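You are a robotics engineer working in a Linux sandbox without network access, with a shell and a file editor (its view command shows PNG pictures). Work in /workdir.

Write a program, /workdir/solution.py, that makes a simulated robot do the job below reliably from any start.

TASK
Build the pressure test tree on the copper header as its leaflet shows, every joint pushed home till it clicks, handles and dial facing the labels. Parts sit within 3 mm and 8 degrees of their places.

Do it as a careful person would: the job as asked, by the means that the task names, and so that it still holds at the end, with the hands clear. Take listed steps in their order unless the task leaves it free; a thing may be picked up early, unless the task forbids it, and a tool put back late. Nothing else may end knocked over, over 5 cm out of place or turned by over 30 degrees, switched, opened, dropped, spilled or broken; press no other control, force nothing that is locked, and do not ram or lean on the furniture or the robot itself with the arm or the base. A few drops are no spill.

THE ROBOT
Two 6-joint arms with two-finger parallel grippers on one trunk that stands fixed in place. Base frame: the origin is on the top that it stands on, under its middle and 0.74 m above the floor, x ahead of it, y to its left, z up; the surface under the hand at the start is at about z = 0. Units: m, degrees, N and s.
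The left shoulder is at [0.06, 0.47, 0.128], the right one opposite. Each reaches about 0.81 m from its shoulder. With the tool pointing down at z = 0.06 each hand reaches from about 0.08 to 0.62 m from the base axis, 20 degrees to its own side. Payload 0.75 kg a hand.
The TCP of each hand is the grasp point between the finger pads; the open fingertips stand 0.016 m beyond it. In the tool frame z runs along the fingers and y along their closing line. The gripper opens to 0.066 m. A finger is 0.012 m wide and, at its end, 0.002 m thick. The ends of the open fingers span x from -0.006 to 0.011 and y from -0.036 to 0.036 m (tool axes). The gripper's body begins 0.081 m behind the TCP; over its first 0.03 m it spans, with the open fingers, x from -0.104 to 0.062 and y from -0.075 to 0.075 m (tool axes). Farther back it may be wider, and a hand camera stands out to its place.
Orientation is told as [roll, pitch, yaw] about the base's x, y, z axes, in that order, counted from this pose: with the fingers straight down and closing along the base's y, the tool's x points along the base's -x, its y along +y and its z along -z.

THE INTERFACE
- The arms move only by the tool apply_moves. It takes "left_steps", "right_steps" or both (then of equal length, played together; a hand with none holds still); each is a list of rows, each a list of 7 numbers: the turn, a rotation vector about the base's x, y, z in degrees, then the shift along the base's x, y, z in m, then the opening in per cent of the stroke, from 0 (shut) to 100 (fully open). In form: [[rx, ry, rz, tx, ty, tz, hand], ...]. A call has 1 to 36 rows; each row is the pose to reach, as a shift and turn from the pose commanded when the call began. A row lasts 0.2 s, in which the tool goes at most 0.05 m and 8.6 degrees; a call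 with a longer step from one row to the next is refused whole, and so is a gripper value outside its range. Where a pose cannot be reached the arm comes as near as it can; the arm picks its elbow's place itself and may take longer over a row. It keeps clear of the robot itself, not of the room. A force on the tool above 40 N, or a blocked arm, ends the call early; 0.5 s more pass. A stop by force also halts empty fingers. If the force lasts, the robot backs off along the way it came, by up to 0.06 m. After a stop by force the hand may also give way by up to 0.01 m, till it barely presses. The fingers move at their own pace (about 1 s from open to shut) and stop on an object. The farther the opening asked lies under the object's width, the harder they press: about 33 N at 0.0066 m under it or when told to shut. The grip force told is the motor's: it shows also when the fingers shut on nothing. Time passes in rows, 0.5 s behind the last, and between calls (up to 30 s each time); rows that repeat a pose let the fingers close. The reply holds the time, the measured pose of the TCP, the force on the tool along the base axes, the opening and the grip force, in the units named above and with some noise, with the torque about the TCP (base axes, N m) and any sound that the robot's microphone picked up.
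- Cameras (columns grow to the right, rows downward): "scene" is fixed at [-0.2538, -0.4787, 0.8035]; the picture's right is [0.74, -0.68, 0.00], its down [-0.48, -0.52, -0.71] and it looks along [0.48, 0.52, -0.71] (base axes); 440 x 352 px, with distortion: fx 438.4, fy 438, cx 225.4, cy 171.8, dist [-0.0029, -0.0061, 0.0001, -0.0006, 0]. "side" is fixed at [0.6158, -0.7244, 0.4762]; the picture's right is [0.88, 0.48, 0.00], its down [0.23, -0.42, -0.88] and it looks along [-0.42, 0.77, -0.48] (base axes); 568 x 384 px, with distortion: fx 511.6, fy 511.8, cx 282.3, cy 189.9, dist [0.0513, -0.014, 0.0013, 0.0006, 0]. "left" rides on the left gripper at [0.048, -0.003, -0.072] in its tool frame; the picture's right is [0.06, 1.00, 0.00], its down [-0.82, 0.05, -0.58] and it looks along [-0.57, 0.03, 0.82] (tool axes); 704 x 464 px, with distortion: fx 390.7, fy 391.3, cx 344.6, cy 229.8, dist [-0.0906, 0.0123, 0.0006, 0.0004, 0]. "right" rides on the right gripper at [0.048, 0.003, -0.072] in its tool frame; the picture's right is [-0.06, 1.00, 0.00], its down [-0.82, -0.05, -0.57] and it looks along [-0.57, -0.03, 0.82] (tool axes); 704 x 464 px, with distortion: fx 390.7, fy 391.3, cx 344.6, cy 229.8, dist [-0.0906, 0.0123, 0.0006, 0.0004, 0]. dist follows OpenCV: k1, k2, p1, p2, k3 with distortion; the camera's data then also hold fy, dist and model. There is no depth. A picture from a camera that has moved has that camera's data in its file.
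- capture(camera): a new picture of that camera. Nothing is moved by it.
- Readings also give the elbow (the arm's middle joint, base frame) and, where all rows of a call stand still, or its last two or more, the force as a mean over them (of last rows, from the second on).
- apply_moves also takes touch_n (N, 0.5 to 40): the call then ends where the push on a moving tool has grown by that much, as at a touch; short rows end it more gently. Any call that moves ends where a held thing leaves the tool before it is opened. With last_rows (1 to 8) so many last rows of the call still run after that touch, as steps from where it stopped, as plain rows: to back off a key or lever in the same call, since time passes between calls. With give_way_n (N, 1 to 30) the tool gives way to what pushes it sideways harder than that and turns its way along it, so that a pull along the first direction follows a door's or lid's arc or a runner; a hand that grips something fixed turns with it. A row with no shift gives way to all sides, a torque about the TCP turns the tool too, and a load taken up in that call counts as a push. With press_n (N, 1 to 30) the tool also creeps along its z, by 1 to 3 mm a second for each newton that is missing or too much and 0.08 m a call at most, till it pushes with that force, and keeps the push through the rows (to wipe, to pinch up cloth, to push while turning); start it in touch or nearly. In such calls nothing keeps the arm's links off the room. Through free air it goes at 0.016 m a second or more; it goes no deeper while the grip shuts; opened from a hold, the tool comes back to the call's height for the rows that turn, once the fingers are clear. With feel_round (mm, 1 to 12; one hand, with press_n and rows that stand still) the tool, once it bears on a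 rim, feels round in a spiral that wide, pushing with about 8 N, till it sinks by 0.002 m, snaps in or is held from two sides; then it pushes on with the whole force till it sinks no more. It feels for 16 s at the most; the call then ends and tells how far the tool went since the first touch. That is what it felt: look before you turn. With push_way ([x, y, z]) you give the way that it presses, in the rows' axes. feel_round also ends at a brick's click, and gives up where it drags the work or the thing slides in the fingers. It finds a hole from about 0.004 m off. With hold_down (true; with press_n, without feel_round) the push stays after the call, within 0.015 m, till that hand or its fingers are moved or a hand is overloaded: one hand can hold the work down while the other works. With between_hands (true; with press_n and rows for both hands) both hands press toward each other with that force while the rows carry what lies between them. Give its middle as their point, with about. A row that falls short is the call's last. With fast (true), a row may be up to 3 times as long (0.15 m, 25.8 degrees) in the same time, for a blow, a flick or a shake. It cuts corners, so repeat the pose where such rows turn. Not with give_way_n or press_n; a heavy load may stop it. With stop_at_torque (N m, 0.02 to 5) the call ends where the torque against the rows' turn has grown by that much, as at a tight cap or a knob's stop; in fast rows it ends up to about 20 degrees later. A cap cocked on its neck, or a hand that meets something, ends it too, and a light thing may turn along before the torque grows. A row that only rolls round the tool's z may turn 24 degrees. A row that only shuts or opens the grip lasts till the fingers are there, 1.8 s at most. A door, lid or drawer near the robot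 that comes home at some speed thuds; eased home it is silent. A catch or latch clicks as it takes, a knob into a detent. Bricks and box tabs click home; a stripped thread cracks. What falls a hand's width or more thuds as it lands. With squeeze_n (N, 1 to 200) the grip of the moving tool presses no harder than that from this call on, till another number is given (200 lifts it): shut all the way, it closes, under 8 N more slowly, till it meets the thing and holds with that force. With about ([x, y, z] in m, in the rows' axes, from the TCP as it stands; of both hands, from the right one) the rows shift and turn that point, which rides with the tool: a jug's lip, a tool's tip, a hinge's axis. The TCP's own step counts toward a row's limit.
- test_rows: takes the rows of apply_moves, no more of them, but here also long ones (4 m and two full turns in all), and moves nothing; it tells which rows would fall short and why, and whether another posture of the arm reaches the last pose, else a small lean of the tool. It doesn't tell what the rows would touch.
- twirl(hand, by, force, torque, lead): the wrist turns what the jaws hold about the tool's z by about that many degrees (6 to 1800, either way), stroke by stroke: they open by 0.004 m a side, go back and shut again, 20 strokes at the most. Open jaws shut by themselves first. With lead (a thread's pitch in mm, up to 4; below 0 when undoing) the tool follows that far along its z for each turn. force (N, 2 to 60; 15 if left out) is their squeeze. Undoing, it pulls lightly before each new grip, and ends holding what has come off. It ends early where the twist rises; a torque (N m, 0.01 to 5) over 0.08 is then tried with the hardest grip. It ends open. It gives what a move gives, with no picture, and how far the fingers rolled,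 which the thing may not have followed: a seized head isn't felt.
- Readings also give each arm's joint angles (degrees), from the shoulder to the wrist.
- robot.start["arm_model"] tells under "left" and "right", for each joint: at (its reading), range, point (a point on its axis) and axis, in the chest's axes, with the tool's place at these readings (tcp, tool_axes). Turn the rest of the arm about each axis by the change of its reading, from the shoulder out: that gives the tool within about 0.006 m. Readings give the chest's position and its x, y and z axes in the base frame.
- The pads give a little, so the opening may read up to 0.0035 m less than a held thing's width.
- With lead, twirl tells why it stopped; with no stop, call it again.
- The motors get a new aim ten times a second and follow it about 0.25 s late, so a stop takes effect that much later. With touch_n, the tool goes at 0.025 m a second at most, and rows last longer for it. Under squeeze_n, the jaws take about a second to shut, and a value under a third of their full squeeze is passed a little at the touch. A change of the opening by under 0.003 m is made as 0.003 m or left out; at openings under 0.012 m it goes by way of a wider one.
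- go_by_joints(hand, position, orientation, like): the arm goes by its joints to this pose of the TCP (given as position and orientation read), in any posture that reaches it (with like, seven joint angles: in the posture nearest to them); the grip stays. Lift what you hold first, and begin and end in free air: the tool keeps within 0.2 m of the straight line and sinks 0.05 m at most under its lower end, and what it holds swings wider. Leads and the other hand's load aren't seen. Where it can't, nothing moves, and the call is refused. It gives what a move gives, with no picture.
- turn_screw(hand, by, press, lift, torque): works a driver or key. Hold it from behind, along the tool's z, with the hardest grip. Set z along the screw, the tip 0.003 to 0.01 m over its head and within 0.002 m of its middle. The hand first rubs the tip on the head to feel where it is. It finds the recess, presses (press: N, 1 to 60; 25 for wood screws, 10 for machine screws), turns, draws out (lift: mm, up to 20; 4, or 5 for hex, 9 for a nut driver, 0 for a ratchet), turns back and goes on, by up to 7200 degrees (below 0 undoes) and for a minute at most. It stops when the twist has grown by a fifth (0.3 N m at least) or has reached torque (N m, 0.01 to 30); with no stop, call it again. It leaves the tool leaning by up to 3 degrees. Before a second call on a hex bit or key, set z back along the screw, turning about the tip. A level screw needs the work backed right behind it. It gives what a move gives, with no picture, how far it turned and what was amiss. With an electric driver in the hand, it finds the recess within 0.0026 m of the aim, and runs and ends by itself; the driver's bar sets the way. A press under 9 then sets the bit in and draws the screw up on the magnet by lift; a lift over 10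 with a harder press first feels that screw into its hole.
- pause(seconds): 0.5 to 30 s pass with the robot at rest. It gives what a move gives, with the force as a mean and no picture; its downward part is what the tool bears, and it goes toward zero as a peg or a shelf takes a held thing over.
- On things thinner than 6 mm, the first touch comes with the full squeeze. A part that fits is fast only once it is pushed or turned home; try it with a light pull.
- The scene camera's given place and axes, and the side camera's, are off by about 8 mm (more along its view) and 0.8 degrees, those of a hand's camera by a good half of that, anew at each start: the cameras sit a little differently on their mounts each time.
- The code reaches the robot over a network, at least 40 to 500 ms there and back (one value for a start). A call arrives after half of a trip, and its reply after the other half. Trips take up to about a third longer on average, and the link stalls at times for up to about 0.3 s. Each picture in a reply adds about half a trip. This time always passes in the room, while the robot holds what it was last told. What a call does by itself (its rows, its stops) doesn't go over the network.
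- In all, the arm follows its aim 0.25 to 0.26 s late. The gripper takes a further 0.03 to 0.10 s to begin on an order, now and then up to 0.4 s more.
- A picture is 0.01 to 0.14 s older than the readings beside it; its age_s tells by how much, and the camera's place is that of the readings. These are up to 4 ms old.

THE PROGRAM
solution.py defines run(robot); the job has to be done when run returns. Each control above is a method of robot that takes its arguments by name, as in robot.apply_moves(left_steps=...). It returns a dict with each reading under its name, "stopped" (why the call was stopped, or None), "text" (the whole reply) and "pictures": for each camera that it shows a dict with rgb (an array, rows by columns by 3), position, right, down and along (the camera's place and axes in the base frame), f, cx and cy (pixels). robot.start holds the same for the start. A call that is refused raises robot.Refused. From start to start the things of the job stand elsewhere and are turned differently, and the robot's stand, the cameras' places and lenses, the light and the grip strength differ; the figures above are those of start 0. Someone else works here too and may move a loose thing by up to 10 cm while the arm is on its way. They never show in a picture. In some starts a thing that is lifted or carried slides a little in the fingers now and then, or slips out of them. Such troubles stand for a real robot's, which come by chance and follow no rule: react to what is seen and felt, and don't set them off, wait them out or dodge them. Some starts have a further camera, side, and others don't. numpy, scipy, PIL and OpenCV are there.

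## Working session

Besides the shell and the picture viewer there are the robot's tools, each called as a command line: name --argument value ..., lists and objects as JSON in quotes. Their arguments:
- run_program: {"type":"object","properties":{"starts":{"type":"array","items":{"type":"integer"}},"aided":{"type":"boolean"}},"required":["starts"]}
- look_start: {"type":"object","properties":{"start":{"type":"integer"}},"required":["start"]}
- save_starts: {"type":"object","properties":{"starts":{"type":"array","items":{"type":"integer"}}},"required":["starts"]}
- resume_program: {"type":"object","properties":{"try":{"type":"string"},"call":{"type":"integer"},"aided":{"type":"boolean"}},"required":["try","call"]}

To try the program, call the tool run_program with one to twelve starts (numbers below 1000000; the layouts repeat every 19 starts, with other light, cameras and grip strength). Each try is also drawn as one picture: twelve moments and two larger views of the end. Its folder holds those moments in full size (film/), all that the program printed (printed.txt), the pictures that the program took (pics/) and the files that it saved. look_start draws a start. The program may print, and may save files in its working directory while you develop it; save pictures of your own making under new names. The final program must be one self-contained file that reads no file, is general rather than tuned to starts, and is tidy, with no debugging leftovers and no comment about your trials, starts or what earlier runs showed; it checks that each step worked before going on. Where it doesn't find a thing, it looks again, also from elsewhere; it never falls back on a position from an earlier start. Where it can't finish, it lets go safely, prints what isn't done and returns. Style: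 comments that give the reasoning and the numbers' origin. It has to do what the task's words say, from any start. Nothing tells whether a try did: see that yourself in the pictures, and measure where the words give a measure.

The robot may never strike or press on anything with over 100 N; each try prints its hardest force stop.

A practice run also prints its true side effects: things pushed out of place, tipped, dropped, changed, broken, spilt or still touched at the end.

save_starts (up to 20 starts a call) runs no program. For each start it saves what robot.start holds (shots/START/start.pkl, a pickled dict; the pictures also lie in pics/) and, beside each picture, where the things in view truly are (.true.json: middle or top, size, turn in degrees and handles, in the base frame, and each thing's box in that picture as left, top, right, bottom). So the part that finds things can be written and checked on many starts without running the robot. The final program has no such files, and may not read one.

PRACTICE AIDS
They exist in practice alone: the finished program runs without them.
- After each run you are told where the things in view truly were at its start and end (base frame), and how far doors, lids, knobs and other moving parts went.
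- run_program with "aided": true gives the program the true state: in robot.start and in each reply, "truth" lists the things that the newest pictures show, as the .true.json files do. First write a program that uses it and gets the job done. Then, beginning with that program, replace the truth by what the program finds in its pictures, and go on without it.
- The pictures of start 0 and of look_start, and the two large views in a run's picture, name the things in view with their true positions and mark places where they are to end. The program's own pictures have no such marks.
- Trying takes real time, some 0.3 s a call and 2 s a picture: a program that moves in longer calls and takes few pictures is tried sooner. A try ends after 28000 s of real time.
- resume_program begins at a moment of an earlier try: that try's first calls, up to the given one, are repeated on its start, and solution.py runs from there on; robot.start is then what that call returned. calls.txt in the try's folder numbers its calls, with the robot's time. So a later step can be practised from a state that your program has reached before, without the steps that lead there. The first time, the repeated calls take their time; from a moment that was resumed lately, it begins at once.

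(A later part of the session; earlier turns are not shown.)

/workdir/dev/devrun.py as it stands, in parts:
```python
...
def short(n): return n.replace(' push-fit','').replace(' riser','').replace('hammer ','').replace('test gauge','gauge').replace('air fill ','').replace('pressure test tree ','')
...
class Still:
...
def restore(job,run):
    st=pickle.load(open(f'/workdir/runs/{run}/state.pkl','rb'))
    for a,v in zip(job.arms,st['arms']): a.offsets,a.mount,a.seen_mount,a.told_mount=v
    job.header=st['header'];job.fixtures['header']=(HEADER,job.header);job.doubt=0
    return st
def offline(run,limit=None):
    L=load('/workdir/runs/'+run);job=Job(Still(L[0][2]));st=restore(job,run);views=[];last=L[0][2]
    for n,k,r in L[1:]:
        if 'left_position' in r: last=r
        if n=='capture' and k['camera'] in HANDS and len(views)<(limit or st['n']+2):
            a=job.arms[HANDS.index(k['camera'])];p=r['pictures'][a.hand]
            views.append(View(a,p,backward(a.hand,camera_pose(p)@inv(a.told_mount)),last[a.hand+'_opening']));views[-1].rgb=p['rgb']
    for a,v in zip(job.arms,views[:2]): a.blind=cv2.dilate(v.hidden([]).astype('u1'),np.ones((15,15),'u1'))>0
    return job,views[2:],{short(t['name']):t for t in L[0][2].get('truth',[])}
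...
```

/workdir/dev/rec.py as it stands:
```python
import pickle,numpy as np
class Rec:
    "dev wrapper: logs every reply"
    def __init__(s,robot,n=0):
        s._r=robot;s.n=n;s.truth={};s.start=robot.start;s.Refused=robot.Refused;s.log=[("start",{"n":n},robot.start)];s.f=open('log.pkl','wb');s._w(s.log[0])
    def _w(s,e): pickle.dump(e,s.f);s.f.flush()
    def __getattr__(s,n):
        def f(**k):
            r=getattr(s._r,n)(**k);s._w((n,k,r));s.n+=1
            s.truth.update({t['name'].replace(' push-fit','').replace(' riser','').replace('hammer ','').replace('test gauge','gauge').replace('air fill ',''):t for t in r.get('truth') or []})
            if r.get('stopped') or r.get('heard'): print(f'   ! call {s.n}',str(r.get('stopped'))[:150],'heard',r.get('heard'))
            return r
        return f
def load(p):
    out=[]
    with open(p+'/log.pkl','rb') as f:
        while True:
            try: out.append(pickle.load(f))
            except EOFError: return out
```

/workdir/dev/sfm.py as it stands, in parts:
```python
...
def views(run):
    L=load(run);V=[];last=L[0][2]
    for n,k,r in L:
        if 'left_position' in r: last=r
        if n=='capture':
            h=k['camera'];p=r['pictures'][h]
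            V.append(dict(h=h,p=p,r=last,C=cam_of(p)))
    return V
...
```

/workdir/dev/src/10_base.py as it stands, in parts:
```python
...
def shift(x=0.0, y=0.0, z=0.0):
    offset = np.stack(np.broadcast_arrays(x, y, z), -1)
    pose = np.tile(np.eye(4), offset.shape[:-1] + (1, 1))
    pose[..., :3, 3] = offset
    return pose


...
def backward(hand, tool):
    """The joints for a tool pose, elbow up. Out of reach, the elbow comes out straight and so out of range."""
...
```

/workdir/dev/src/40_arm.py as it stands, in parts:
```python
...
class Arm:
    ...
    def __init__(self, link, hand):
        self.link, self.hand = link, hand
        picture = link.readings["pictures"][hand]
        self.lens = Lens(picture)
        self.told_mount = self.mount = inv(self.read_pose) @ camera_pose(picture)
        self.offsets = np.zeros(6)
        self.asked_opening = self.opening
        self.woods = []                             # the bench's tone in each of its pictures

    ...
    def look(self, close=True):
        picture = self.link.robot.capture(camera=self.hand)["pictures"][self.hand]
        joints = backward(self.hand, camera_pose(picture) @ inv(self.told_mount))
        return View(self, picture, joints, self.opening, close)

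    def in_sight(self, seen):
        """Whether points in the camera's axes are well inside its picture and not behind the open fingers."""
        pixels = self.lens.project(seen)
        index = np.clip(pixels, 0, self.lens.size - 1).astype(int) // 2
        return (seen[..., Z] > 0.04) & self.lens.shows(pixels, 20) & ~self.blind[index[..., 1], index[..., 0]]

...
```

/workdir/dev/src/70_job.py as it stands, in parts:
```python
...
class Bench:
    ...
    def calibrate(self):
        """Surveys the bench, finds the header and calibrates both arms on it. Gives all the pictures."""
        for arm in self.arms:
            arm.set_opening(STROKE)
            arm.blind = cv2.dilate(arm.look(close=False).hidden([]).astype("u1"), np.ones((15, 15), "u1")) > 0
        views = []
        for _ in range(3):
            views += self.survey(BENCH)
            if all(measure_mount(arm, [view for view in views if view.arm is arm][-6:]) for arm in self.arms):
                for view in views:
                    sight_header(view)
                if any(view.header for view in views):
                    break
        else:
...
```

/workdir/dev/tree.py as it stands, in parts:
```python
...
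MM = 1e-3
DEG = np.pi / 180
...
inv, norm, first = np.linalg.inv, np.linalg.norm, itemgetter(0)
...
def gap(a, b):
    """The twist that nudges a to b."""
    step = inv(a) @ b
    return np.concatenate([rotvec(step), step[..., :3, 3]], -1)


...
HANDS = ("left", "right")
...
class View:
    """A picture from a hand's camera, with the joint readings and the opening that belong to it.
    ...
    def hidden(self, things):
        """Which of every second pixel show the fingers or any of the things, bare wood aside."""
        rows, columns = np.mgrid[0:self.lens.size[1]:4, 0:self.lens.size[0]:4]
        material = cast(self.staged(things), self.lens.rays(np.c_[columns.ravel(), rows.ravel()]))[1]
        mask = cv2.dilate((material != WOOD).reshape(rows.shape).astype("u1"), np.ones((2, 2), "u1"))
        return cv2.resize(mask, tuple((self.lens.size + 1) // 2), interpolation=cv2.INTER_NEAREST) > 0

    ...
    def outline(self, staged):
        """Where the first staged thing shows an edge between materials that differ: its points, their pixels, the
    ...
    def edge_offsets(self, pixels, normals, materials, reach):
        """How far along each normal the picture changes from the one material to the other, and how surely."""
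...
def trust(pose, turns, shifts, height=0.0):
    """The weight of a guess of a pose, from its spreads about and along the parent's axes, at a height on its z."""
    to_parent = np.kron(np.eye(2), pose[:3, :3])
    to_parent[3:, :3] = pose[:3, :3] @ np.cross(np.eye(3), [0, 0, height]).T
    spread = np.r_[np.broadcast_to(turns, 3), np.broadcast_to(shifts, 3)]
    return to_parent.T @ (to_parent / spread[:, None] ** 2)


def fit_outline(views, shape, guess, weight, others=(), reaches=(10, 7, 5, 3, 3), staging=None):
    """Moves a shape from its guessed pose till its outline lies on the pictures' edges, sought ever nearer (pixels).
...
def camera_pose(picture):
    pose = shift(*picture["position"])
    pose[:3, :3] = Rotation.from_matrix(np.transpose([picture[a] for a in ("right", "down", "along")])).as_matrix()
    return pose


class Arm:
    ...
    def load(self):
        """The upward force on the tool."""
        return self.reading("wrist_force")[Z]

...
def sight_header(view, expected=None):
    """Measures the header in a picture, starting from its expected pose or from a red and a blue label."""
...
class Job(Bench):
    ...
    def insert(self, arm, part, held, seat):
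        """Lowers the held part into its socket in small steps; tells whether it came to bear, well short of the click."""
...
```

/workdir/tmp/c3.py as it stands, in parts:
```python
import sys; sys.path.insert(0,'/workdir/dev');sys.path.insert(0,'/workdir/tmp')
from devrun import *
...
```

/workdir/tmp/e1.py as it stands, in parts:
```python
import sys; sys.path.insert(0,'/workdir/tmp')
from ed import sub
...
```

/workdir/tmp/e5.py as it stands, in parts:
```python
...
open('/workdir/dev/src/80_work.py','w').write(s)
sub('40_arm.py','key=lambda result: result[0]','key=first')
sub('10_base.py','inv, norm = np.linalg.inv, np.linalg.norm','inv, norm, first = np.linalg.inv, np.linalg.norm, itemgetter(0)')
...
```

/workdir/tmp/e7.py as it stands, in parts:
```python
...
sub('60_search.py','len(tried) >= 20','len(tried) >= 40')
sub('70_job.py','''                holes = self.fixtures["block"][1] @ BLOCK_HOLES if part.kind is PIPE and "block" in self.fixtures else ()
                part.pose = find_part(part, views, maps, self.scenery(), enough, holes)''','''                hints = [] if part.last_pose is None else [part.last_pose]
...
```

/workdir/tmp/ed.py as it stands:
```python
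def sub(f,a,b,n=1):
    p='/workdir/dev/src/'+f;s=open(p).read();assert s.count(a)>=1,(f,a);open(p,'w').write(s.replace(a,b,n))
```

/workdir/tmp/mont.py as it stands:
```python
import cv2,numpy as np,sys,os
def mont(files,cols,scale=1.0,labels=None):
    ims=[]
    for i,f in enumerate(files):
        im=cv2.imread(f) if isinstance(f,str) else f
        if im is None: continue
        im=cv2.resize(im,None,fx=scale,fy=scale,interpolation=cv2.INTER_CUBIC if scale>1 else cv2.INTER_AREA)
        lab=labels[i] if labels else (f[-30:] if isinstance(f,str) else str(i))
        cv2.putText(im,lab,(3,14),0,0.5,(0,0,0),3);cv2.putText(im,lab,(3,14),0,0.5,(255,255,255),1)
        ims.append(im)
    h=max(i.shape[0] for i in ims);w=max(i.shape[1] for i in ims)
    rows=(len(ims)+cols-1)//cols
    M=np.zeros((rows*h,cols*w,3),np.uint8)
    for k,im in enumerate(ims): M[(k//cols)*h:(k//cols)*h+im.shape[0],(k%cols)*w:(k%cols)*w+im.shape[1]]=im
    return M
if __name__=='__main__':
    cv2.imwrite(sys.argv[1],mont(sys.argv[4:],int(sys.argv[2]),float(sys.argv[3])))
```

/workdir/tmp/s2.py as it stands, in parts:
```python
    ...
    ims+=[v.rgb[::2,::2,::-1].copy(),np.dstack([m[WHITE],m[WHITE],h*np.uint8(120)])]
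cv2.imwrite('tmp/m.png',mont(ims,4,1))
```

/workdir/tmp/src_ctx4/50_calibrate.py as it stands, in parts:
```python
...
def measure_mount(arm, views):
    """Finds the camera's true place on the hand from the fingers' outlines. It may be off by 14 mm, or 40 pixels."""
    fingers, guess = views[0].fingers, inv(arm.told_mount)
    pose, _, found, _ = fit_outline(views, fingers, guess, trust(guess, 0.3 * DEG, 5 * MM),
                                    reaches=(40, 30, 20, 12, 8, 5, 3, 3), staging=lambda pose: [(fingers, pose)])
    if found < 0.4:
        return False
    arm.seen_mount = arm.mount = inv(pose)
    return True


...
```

```bash
cd /workdir; export OMP_NUM_THREADS=1 OPENBLAS_NUM_THREADS=1; cat > tmp/c4.py <<'EOF'
import sys; sys.path.insert(0,'/workdir/dev');sys.path.insert(0,'/workdir/tmp')
from devrun import *
from mont import mont
run=sys.argv[1]
L=load('/workdir/runs/'+run);job=Job(Still(L[0][2]));views=[];last=L[0][2]
for n,k,r in L[1:]:
    if 'left_position' in r: last=r
    if n=='capture':
        a=job.arms[HANDS.index(k['camera'])];p=r['pictures'][a.hand]
        views.append(View(a,p,backward(a.hand,camera_pose(p)@inv(a.told_mount)),last[a.hand+'_opening']));views[-1].rgb=p['rgb']
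    if len(views)>=20: break
ims=[]
for a in job.arms:
    vs=[v for v in views[2:] if v.arm is a][-6:];fingers=vs[0].fingers;guess=inv(a.told_mount)
    pose,_,found,n=fit_outline(vs,fingers,guess,trust(guess,.3*DEG,5*MM),reaches=(40,30,20,12,8,5,3,3),staging=lambda pose:[(fingers,pose)])
    print(a.hand,found,n,gap(guess,pose)/np.repeat([DEG,MM],3),vs[0].wood,[round(float(v.brightness),2) for v in vs])
    a.mount=inv(pose)
    for v in vs[:3]:
        im=v.rgb[:,:,::-1].copy();P,uv,nn,m=v.outline([(fingers,pose)]);off,sc=v.edge_offsets(uv,nn,m,3)
        for u,o,c in zip(uv,off,sc): cv2.circle(im,tuple(np.round(u).astype(int)),1,(0,255,0) if c>0 and abs(o)<1.5 else (255,0,255),-1)
        ims.append(im)
for v in views[2:]: sight_header(v)
print([bool(v.header) for v in views])
cv2.imwrite('tmp/m.png',mont(ims,3,.7))
EOF
python tmp/c4.py 027_start2
```

```text
left 0.32006845 1626 [ 0.11 -0.   -0.09  4.54 -0.23 12.63] [ 0.67 -0.03  5.07] [5.07, 5.13, 5.1, 5.17, 4.99, 5.12]
right 0.78849185 1464 [-0.18 -0.23 -0.3  -1.95 -4.78  1.72] [ 0.51 -0.03  5.34] [5.34, 5.56, 5.37, 5.51, 5.5, 5.46]
[False, False, False, True, False, False, False, False, False, False, True, True, False, False, False, False, False, False, False, False]
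```

View /workdir/tmp/m.png

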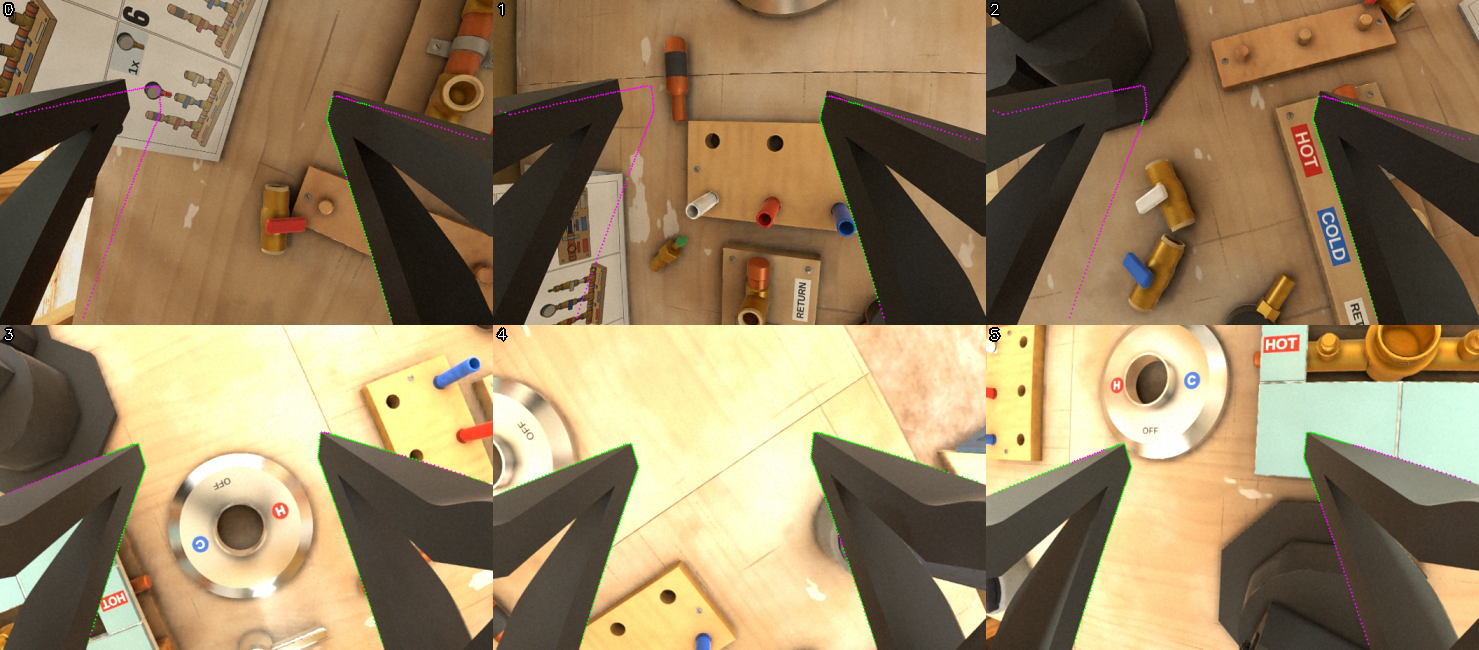

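```bash
cd /workdir; export OMP_NUM_THREADS=1 OPENBLAS_NUM_THREADS=1; cat > tmp/e1.py <<'EOF'
import sys; sys.path.insert(0,'/workdir/tmp')
from ed import sub
sub('50_calibrate.py','''    """Finds the camera's true place on the hand from the fingers' outlines. It may be off by 14 mm, or 40 pixels."""
    fingers, guess = views[0].fingers, inv(arm.told_mount)
    pose, _, found, _ = fit_outline(views, fingers, guess, trust(guess, 0.3 * DEG, 5 * MM),
                                    reaches=(40, 30, 20, 12, 8, 5, 3, 3), staging=lambda pose: [(fingers, pose)])
    if found < 0.4:
        return False
    arm.seen_mount = arm.mount = inv(pose)
    return True
''','''    """Finds the camera's true place on the hand from the fingers' outlines; tells whether both fingers were found.

    It may be off by 20 mm, which is more than one fit bridges, so fits begin at several places.
    """
    fingers, best = views[0].fingers, (0, None)
    for ahead, aside in product((0, -10, 10, -20, 20), (0, -8, 8)):
        guess = shift(aside * MM, 0, ahead * MM) @ inv(arm.told_mount)
        pose, _, found, _ = fit_outline(views, fingers, guess, trust(guess, 0.3 * DEG, 5 * MM),
                                        reaches=(40, 30, 20, 12, 8, 5, 3, 3), staging=lambda pose: [(fingers, pose)])
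        best = max(best, (found, pose), key=first)
        if found > 0.6:
            break
    if best[0] > 0.5:
        arm.seen_mount = arm.mount = inv(best[1])
        arm.mind_fingers(views[0])
    return best[0] > 0.5
''')
sub('40_arm.py','''    def in_sight(self, seen):''','''    def mind_fingers(self, view):
        """Notes which pixels the open fingers hide, with a border."""
        self.blind = cv2.dilate(view.hidden([]).astype("u1"), np.ones((15, 15), "u1")) > 0

    def in_sight(self, seen):''')
sub('70_job.py','''            arm.blind = cv2.dilate(arm.look(close=False).hidden([]).astype("u1"), np.ones((15, 15), "u1")) > 0
''','''            arm.mind_fingers(arm.look(close=False))
''')
sub('40_arm.py','''self.told_mount = self.mount = inv''','''self.told_mount = self.seen_mount = self.mount = inv''')
sub('40_arm.py','''        self.woods = []  ''','''        self.blind = None
        self.woods = []  ''')
EOF
python tmp/e1.py && sh dev/build.sh; cat > tmp/c5.py <<'EOF'
import sys; sys.path.insert(0,'/workdir/dev');sys.path.insert(0,'/workdir/tmp')
from devrun import *
for run in sys.argv[1:]:
    f=open(f'/workdir/runs/{run}/log.pkl','rb');L=[pickle.load(f) for _ in range(50)];job=Job(Still(L[0][2]));views=[];last=L[0][2]
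    for n,k,r in L[1:]:
        if 'left_position' in r: last=r
        if n=='capture':
            a=job.arms[HANDS.index(k['camera'])];p=r['pictures'][a.hand]
            views.append(View(a,p,backward(a.hand,camera_pose(p)@inv(a.told_mount)),last[a.hand+'_opening']))
        if len(views)>=17: break
    for a in job.arms:
        vs=[v for v in views[2:] if v.arm is a][-6:];t=time.time();ok=measure_mount(a,vs);pose=inv(a.mount)
        found=fit_outline(vs,vs[0].fingers,pose,trust(pose,.3*DEG,5*MM),reaches=(3,),staging=lambda pose:[(vs[0].fingers,pose)])[2]
        print(run,a.hand,ok,round(float(found),2),gap(a.told_mount,a.mount)[3:]/MM,round(time.time()-t,1),vs[0].wood)
EOF
python tmp/c5.py $(cd runs; ls -d 027*)
```

```text
027_start1 left True 0.94 [-2.58  1.72  5.36] 0.3 [0.72 0.04 4.95]
027_start1 right True 0.92 [-2.22 -1.06  1.6 ] 0.3 [0.62 0.04 5.21]
027_start12 left True 0.94 [-0.33 -2.56  6.1 ] 0.3 [ 0.59 -0.03  4.89]
027_start12 right True 0.95 [-0.32 -0.66 -7.17] 0.3 [ 0.54 -0.03  5.2 ]
027_start18 left True 0.92 [ -4.51  -1.11 -13.69] 0.4 [0.54 0.01 5.17]
027_start18 right True 0.94 [-2.58 -3.15 -8.57] 0.4 [ 0.44 -0.03  5.13]
027_start2 left True 0.88 [5.33 8.75 9.33] 0.7 [ 0.67 -0.03  5.07]
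027_start2 right True 0.81 [ 5.13 -0.47 -2.67] 0.3 [ 0.52 -0.03  5.45]
027_start25 left True 0.96 [ 3.62  0.65 -4.7 ] 0.4 [0.69 0.05 5.22]
027_start25 right True 0.91 [ 2.32  0.9  -0.09] 0.4 [0.54 0.01 5.16]
027_start29 left True 0.97 [-1.07 -2.94  4.49] 0.3 [ 0.65 -0.03  5.08]
027_start29 right True 0.92 [1.96 0.63 3.92] 0.3 [0.7  0.06 5.27]
027_start3 left True 0.92 [2.46 4.19 0.64] 0.4 [0.61 0.04 5.07]
027_start3 right True 0.94 [  0.92  -2.6  -15.51] 0.4 [0.51 0.04 5.08]
027_start31 left True 0.96 [ 2.82 -5.94  0.75] 0.3 [0.76 0.02 4.78]
027_start31 right True 0.91 [0.03 3.72 9.4 ] 0.3 [0.6  0.03 5.17]
027_start4 left True 0.97 [ 0.49 -2.44 -9.83] 0.4 [ 0.67 -0.05  5.06]
027_start4 right True 0.92 [-1.81 -6.01 -0.35] 0.3 [ 0.61 -0.03  5.33]
027_start6 left True 0.95 [-2.67 -2.19 14.38] 0.3 [0.66 0.02 5.13]
027_start6 right True 0.91 [-1.58 -3.16 -4.78] 0.3 [0.65 0.05 5.12]
027_start7 left True 0.89 [-2.79  4.45  6.5 ] 0.3 [0.68 0.02 5.02]
027_start7 right True 0.93 [ 0.17 -2.67 -2.64] 0.4 [ 0.61 -0.    5.18]
027_start8 left True 0.96 [ 0.23  2.66 -4.09] 0.4 [0.68 0.02 5.08]
027_start8 right True 0.91 [-4.51 -2.75  6.44] 0.3 [ 0.47 -0.04  5.  ]
```

```bash
cd /workdir; grep -v "^  drawn" runs/027_start12/log.txt | awk '/== bring red valve/{f=1} /== bring blue valve/{f=0} f' | cut -c1-230 | tail -42
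```

```text
== bring red valve: call 278 t=485 cpu=65
pick red valve left 0.27 [-1.6 5.8 58.7] 75.00 [43.2 5.5 128.4 -21.9 44.4 -90.8]
  sight red valve [0.3 -0.6 -0.3 -0.1 -0.0 -0.3] 0.97 101 0.93
  sight red valve [-0.2 0.4 0.3 -0.2 0.1 -0.2] 0.95 113 0.91
  at grasp [-0.0 0.0 0.1 -0.1 -0.0 0.8] [0.2 0.0 1.8]
  grip 26.20 27.00
  in hand [-0.1 -2.5 0.6 -1.9 1.6 2.2] 0.70
  in hand [-1.7 2.5 1.3 0.9 1.8 -2.2] 0.37
  insert [0.1 1.4 23.2] 0.00 22.6/2 21.5/4 17.9/0 16.0/5 [-0.1 -0.1 0.1 1.2 0.2 16.0] [-0.4 2.2 4.9]
  sight red valve [-0.1 0.4 -1.8 -2.8 -0.4 -0.1] 0.33 96 0.28
   truth ([0.291, 0.087, 0.146], -91.0, 5) seated False home False
== search red valve: call 311 t=536 cpu=68
  sight red valve [-3.4 -4.6 -1.0 0.4 -0.1 3.2] 0.75 1137 0.68
  sight red valve [-3.4 -4.6 -1.0 0.4 -0.1 9.2] 0.75 1138 0.68
  sight red valve [-4.6 -3.6 28.9 0.4 -0.1 3.2] 0.75 1133 0.68
  sight red valve [-4.3 -3.2 24.5 -0.3 -0.2 9.0] 0.63 1106 0.55
  sight red valve [-3.1 -4.4 -11.5 -0.2 -0.2 3.1] 0.52 1114 0.42
   truth ([0.291, 0.087, 0.146], -91.0, 5) seated True home False
== press red valve: call 320 t=562 cpu=72
press left 0.01 0.00
  sight red valve [0.3 0.0 -0.2 -0.8 -0.1 -0.1] 0.73 181 0.54
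  socket [-0.4 -0.2 15.1] -1.21 5.52
  over top [-0.1 -0.3 0.1 0.0 0.6 -3.0] [2.0 -3.4 0.3]
   ! call 341 None heard snap
pushed True (-2 4 -2|-5.4 2.2 -3.6) (-1 2 7|-4.1 2.3 -6.7) (-0 1 8|-2.9 2.0 -12.2) (-1 0 15|-1.0 1.1 -13.8) (-0 1 20|-1.2 0.9 -14.8) (-0 0 23|-1.2 0.3 -20.3)
   truth ([0.293, 0.086, 0.132], -91.0, 2) seated True home True
```

```bash
cd /workdir; grep -v "^  drawn" runs/027_start29/log.txt | awk '/== bring gauge/{f=1} f' | cut -c1-230 | head -60
```

```text
== bring gauge: call 609 t=1007 cpu=96
pick gauge right 3.07 [8.0 -0.0 74.1] 60.00 [46.2 41.2 72.7 32.9 55.1 103.5]
  sight gauge [0.3 0.2 0.0 0.6 -0.6 2.4] 1.00 63 0.96
  sight gauge [-0.0 0.0 0.3 -0.5 -0.4 0.0] 0.99 112 0.95
  at grasp [-0.4 0.4 0.1 -0.1 -0.3 -2.1] [-2.4 -2.7 0.8]
  grip 50.90 51.00
  in hand [-0.3 -1.5 -0.7 0.2 -0.7 3.5] 0.94
  in hand [0.4 -1.1 0.3 -0.7 -0.0 1.0] 0.85
   ! call 640 stopped in row 3 (right hand): it sank and bears again, or is held from two sides; the commanded pose is now the measured one heard None
  insert [-0.1 -0.6 23.9] -1.60 21.7/-1 21.2/1 21.1/0 21.1/2 21.0/4 21.0/4 21.0/6 felt 12.2/1 12.2/4 12.6/6 [1.3 -0.3 0.7 -4.1 2.7 12.6] [3.6 6.6 5.8]
  sight gauge [-0.0 -0.0 -0.4 -0.0 -0.1 0.0] 0.04 48 0.04
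   truth ([0.296, 0.002, 0.205], -135.0, 7) seated False home False
== search gauge: call 646 t=1069 cpu=98
   ! call 649 stopped in row 17 (right hand): the force on the tool passed its limit at 42 N (the readings are from after the stop); the commanded pose is now the m heard None
  sight gauge [0.6 0.8 3.0 -1.9 0.7 2.3] 0.18 357 0.14
  sight gauge [1.1 0.3 -11.4 -0.8 1.3 3.5] 0.19 388 0.15
  sight gauge [0.6 1.4 1.4 -1.0 0.5 1.3] 0.15 372 0.11
  sight gauge [1.3 2.1 -1.7 -3.1 2.5 -0.0] 0.15 399 0.10
  sight gauge [2.1 2.3 5.1 -3.6 3.6 1.4] 0.12 329 0.09
  sight gauge [2.2 0.9 4.0 -0.8 3.7 4.8] 0.13 513 0.08
  sight gauge [0.9 0.1 4.9 -1.7 1.9 2.4] 0.07 581 0.05
  sight gauge [0.3 0.9 -7.0 -1.8 1.8 5.0] 0.12 527 0.09
  sight gauge [1.3 1.1 -5.6 -0.7 3.3 5.9] 0.14 534 0.10
  sight gauge [1.2 0.6 4.3 -0.6 2.9 1.3] 0.10 607 0.06
  sight gauge [-2.0 -1.3 0.8 2.8 0.6 1.9] 0.26 686 0.20
  sight gauge [1.5 -0.8 -1.6 0.9 3.7 2.1] 0.20 639 0.15
  sight gauge [2.0 -0.7 14.5 2.3 4.5 1.5] 0.25 643 0.18
  sight gauge [0.5 -0.3 -5.8 1.9 0.8 2.2] 0.17 686 0.12
  sight gauge [3.0 -1.3 1.9 2.8 5.0 2.1] 0.25 632 0.16
STUCK the gauge was not found
== end: call 778 t=1360 cpu=118
home [True, True, True, True, True, True, True, False, False]
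```

```bash
cd /workdir; export OMP_NUM_THREADS=1 OPENBLAS_NUM_THREADS=1; cat > tmp/tr.py <<'EOF'
import sys; sys.path.insert(0,'/workdir/dev')
from devrun import *
run=sys.argv[1];L=load('/workdir/runs/'+run);n0=L[0][1].get('n',0)
for name in sys.argv[2:]:
    last=None
    for i,(n,k,r) in enumerate(L):
        for t in r.get('truth') or []:
            if short(t['name'])==name and t['centre'][2]>.07:
                v=(t['centre'],t['yaw'],t['tilt'])
                if last is None or abs(v[1]-last[1])>1.5: print(name,i+n0,v);last=v
print([t for t in L[0][2]['truth'] if 'valve' in t['name']][0])
EOF
python tmp/tr.py 027_start12 "red valve" "red pipe"; grep -v "^  drawn\|^  sight" runs/027_start12/log.txt | awk '/== bring blue valve/{f=1} f' | grep "^==\|insert\|^pick\|!\|in hand\|^laid\|pushed\|rever" | cut -c1-200 | head -120
```

```text
red valve 296 ([0.296, 0.088, 0.196], -88.0, 4)
red valve 298 ([0.291, 0.087, 0.169], -91.0, 2)
red valve 690 ([0.293, 0.086, 0.132], -89.0, 2)
red valve 724 ([0.294, 0.086, 0.133], -87.0, 2)
red valve 735 ([0.294, 0.085, 0.133], -84.0, 1)
red valve 745 ([0.293, 0.085, 0.132], -82.0, 2)
red pipe 109 ([0.291, -0.191, 0.082], -91.0, 1)
red pipe 127 ([0.3, 0.085, 0.085], -89.0, 0)
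red pipe 128 ([0.3, 0.085, 0.085], -83.0, 0)
{'name': 'red push-fit valve', 'centre': [0.342, 0.308, 0.017], 'size': [0.042, 0.043, 0.07], 'yaw': 123.0, 'tilt': 90, 'foot_top_z': [-0.009, 0.043]}
== bring blue valve: call 344 t=603 cpu=72
pick blue valve right 0.86 [-2.1 -3.0 51.9] 75.00 [79.0 30.8 89.0 -28.7 39.8 -46.9]
  in hand [-0.1 -0.8 1.0 -2.3 0.0 -1.2] 0.67
  in hand [-0.8 0.2 -0.3 0.2 0.7 -0.2] 0.64
   ! call 374 stopped in row 3 (right hand): it sank and bears again, or is held from two sides; the commanded pose is now the measured one heard None
  insert [-0.5 0.6 21.0] -0.10 19.5/1 19.6/2 19.4/6 felt -2.0/2 [1.3 -0.9 0.2 0.7 -2.1 -2.0] [-1.1 -1.1 2.0]
reversed
  in hand [-0.9 -1.6 0.8 -0.4 0.3 0.5] 0.62
laid [150.0 -20.0 22.8] [0.0 -0.0 -0.0 0.4 1.1 -2.3] [-0.3 0.1 -0.3]
== search blue valve: call 396 t=706 cpu=87
== bring blue valve: call 407 t=733 cpu=88
pick blue valve right 2.13 [-1.6 5.8 58.7] 75.00 [79.6 41.9 67.0 -3.7 83.8 -9.1]
  in hand [0.0 0.9 -0.1 -0.3 0.6 -1.6] 0.83
  in hand [-0.2 -0.2 -0.6 0.1 -0.2 0.0] 0.70
  insert [1.1 -1.1 22.7] 0.30 21.4/2 21.2/2 15.7/2 15.1/4 14.1/7 [0.0 -0.4 -0.0 -0.3 1.0 14.1] [-1.0 -1.3 6.6]
== twist blue valve: call 442 t=792 cpu=91
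== search blue valve: call 460 t=823 cpu=94
== press blue valve: call 469 t=849 cpu=98
   ! call 492 stopped in row 3 (left hand): the force on the tool passed its limit at 44 N (the readings are from after the stop); the commanded pose is now the mea heard None
pushed False (-0 2 4|-6.6 2.6 -2.1) (-0 1 12|-3.8 3.2 -4.8) (-2 5 18|-2.9 2.9 -5.5) (-3 6 26|-2.2 3.7 -6.0) (-2 6 32|-2.6 4.0 -6.3) (1 -3 1|-2.1 3.3 -7.2)
== search blue valve: call 495 t=894 cpu=98
== press blue valve: call 505 t=927 cpu=102
   ! call 524 None heard snap
pushed True (1 2 1|-0.4 1.7 -4.0) (1 0 4|-0.4 -0.6 -6.1) (-1 -2 9|-0.9 -1.8 -7.4) (-2 -3 17|-1.2 -2.6 -9.2) (1 4 23|-0.9 -1.8 -14.6)
== bring white valve: call 526 t=965 cpu=102
pick white valve right 0.48 [-6.3 -4.2 52.9] 75.00 [48.4 33.4 82.3 -2.8 49.2 9.6]
  in hand [0.2 -0.5 1.0 -0.5 0.2 -0.4] 0.66
  in hand [1.0 1.0 -0.1 0.8 -0.0 0.3] 0.74
  insert [-0.5 0.7 23.5] -0.40 20.8/-0 19.2/2 14.8/0 11.2/-0 7.6/-0 3.6/1 [-0.1 -0.3 0.0 0.3 0.1 3.6] [0.1 -0.6 1.0]
reversed
  in hand [-0.2 -3.0 -0.8 -0.1 -0.4 0.7] 0.71
laid [150.0 -80.0 19.9] [0.1 -0.1 -0.6 1.1 -0.1 -3.2] [0.2 -1.1 0.6]
== search white valve: call 575 t=1049 cpu=114
== bring white valve: call 586 t=1077 cpu=117
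pick white valve right 1.95 [-3.9 5.8 57.0] 90.00 [76.2 22.1 101.0 -0.7 55.9 -7.5]
  in hand [-3.7 -0.5 0.8 0.5 1.5 -0.3] 0.80
  in hand [0.3 0.2 -0.4 0.2 -0.2 -0.3] 0.54
  insert [-0.4 -0.7 23.1] -0.90 19.1/-0 16.9/1 16.3/3 15.1/6 [0.1 -0.5 -0.1 -0.2 -0.2 15.1] [-0.4 -0.8 5.5]
== twist white valve: call 617 t=1125 cpu=119
== press white valve: call 637 t=1162 cpu=123
   ! call 661 None heard snap
pushed True (1 2 10|-6.6 3.1 -5.9) (1 1 12|-6.1 3.0 -6.7) (-1 -1 13|-4.6 1.8 -11.9) (-1 0 18|-4.0 0.9 -13.0) (-0 -1 23|-3.6 0.5 -14.4) (0 -0 28|-2.4 -0.2 -19.8)
== bring arrestor: call 664 t=1200 cpu=123
pick arrestor left 3.40 [-11.4 0.8 12.1] 105.00 [43.5 38.1 74.1 16.7 65.9 -89.0]
  in hand [-0.2 0.5 -0.7 -2.0 0.8 -0.0] 0.48
  in hand [0.0 -0.2 0.2 -0.4 0.5 0.6] 0.42
  insert [0.8 -0.0 23.7] -0.10 23.3/2 22.8/6 felt 22.4/5 [-0.5 0.1 -0.5 -1.1 0.1 22.4] [-1.7 0.9 5.3]
  in hand [0.2 -0.2 0.8 -0.3 0.4 0.4] 0.44
  insert [1.2 0.9 24.2] 1.80 24.1/6 felt 23.9/8 [-1.1 0.6 0.6 10.6 -2.2 23.9] [1.6 3.3 7.8]
  in hand [0.1 0.2 0.3 -0.2 0.1 0.1] 0.39
  insert [0.6 0.2 24.4] 3.30 24.4/6 24.4/11 felt 23.2/7 23.0/10 [-0.3 -0.2 0.2 0.6 0.9 23.0] [-3.7 -1.6 9.8]
  in hand [0.0 0.1 0.1 0.2 -0.0 -0.1] 0.41
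  insert [-0.6 -0.0 24.1] 0.00 23.1/3 23.0/6 felt 22.9/6 [-0.7 -0.1 0.7 0.0 0.1 22.9] [-2.4 -0.4 6.4]
  in hand [-0.0 -0.1 -0.1 -0.0 -0.0 0.0] 0.43
  insert [0.1 -0.4 23.8] 0.20 22.9/4 22.9/5 felt 22.8/6 [-0.6 0.1 -0.8 1.1 -1.0 22.8] [-3.9 1.8 6.3]
  in hand [0.0 -0.0 0.0 -0.1 0.0 0.1] 0.44
  insert [-0.8 0.2 24.0] 0.80 23.9/7 felt 23.4/6 [-0.9 -0.3 0.6 -3.1 -0.3 23.4] [-0.7 -0.2 6.2]
  in hand [0.0 0.1 0.1 -0.2 0.0 0.1] 0.44
  insert [0.5 0.7 24.4] 2.10 24.3/5 24.2/6 24.2/10 felt 24.2/7 [-0.7 -0.1 2.5 6.4 -2.7 24.2] [6.6 -1.3 6.6]
  in hand [0.0 -0.6 0.0 -8.7 -0.0 8.0] 0.40
laid [130.0 100.0 15.0] [0.6 0.0 0.3 0.1 2.4 -4.3] [-0.5 2.3 0.8]
== search arrestor: call 770 t=1465 cpu=138
== bring arrestor: call 780 t=1490 cpu=138
pick arrestor left 0.64 [-10.9 -1.1 49.0] 90.00 [82.8 12.9 115.3 -0.6 52.0 -129.3]
  in hand [-0.0 1.3 -0.0 0.4 1.3 -0.2] 0.90
  in hand [-0.0 0.1 -0.1 0.1 0.2 -0.2] 0.86
   ! call 807 stopped in row 3 (left hand): it sank and bears again, or is held from two sides; the commanded pose is now the measured one heard None
  insert [0.3 -0.2 23.9] 0.40 20.0/3 20.0/5 felt -1.1/2 -0.9/2 -0.9/3 -1.3/4 -1.2/5 [-0.6 -0.1 -0.1 -0.9 -0.8 -1.2] [2.4 -5.2 5.2]
== press arrestor: call 816 t=1559 cpu=140
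   ! call 832 None heard snap
pushed True (1 -1 2|-1.8 1.8 1.1) (-0 2 7|-1.1 1.4 1.0) (-0 2 15|0.2 2.5 0.7) (-1 0 22|-0.1 3.7 -0.1)
== bring gauge: call 835 t=1589 cpu=140
pick gauge right 3.40 [8.0 -0.0 74.1] 60.00 [86.2 -1.9 144.5 -30.3 58.1 -34.3]
  in hand [5.5 -0.1 4.7 -1.3 2.4 0.6] 0.94
  in hand [-0.5 -0.3 -0.3 -0.2 0.1 0.3] 0.79
  insert [0.7 -0.3 22.3] -0.60 22.5/1 22.6/1 22.7/-2 22.4/0 22.3/2 22.3/5 felt 21.9/5 [0.1 0.2 -1.7 -10.0 8.9 21.9] [-3.5 -6.0 4.9]
  in hand [-1.2 0.7 -0.6 0.2 0.2 -0.7] 0.82
   ! call 876 stopped in row 3 (right hand): it sank and bears again, or is held from two sides; the commanded pose is now the measured one heard None
  insert [-0.1 -0.2 24.5] -0.80 20.7/4 20.6/9 felt 2.2/2 2.3/3 2.5/1 2.4/5 [-0.5 0.3 -0.5 1.0 -1.0 2.4] [0.7 -4.4 4.7]
== twist gauge: call 883 t=1673 cpu=141
== press gauge: call 901 t=1698 cpu=142
   ! call 917 None heard snap
pushed True (1 -2 4|0.2 2.7 0.1) (-1 2 7|-0.6 3.7 0.1) (-0 2 15|-1.7 3.9 -1.4)
== bring nipple: call 920 t=1729 cpu=142
pick nipple right 0.33 [-6.9 -1.4 35.0] 90.00 [34.6 30.9 86.1 -3.3 58.2 -150.4]
  in hand [-0.5 -3.5 -0.1 -2.6 1.0 -4.0] 0.63
  in hand [-0.5 2.9 0.0 -0.0 0.1 2.8] 0.71
  insert [-0.6 0.7 23.4] 0.80 20.5/0 18.5/2 17.8/5 16.9/7 [0.6 -0.8 -0.1 0.1 0.0 16.9] [-1.1 -0.9 7.3]
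== search nipple: call 952 t=1779 cpu=143
== press nipple: call 978 t=1844 cpu=145
   ! call 992 None heard snap
pushed True (0 1 5|-1.2 -1.5 0.3) (-1 -1 11|-1.1 -1.4 0.2) (-2 -2 16|-2.7 -1.7 -0.7)
== end: call 996 t=1874 cpu=145
```

```bash
cd /workdir; wc -l dev/src/*.py; cat dev/build.sh; cat dev/final.py; cat solution.py
```

```text
   126 dev/src/10_base.py
   228 dev/src/20_shapes.py
    99 dev/src/25_parts.py
   237 dev/src/30_vision.py
   286 dev/src/40_arm.py
    82 dev/src/50_calibrate.py
   188 dev/src/60_search.py
   198 dev/src/65_plan.py
   189 dev/src/70_job.py
   449 dev/src/80_work.py
  2082 total
#!/bin/sh
cd /workdir/dev && cat src/*.py > tree.py && python -m py_compile tree.py
import sys
out=[l for l in open('/workdir/dev/tree.py') if not l.lstrip().startswith('note(') and not l.rstrip().endswith('# DEV')]
s=''.join(out);compile(s,'x','exec');open(sys.argv[1] if len(sys.argv)>1 else '/workdir/dev/clean.py','w').write(s)
import sys; sys.path.insert(0,'/workdir/dev')
from devrun import *
def run(robot): quiet(robot)
```

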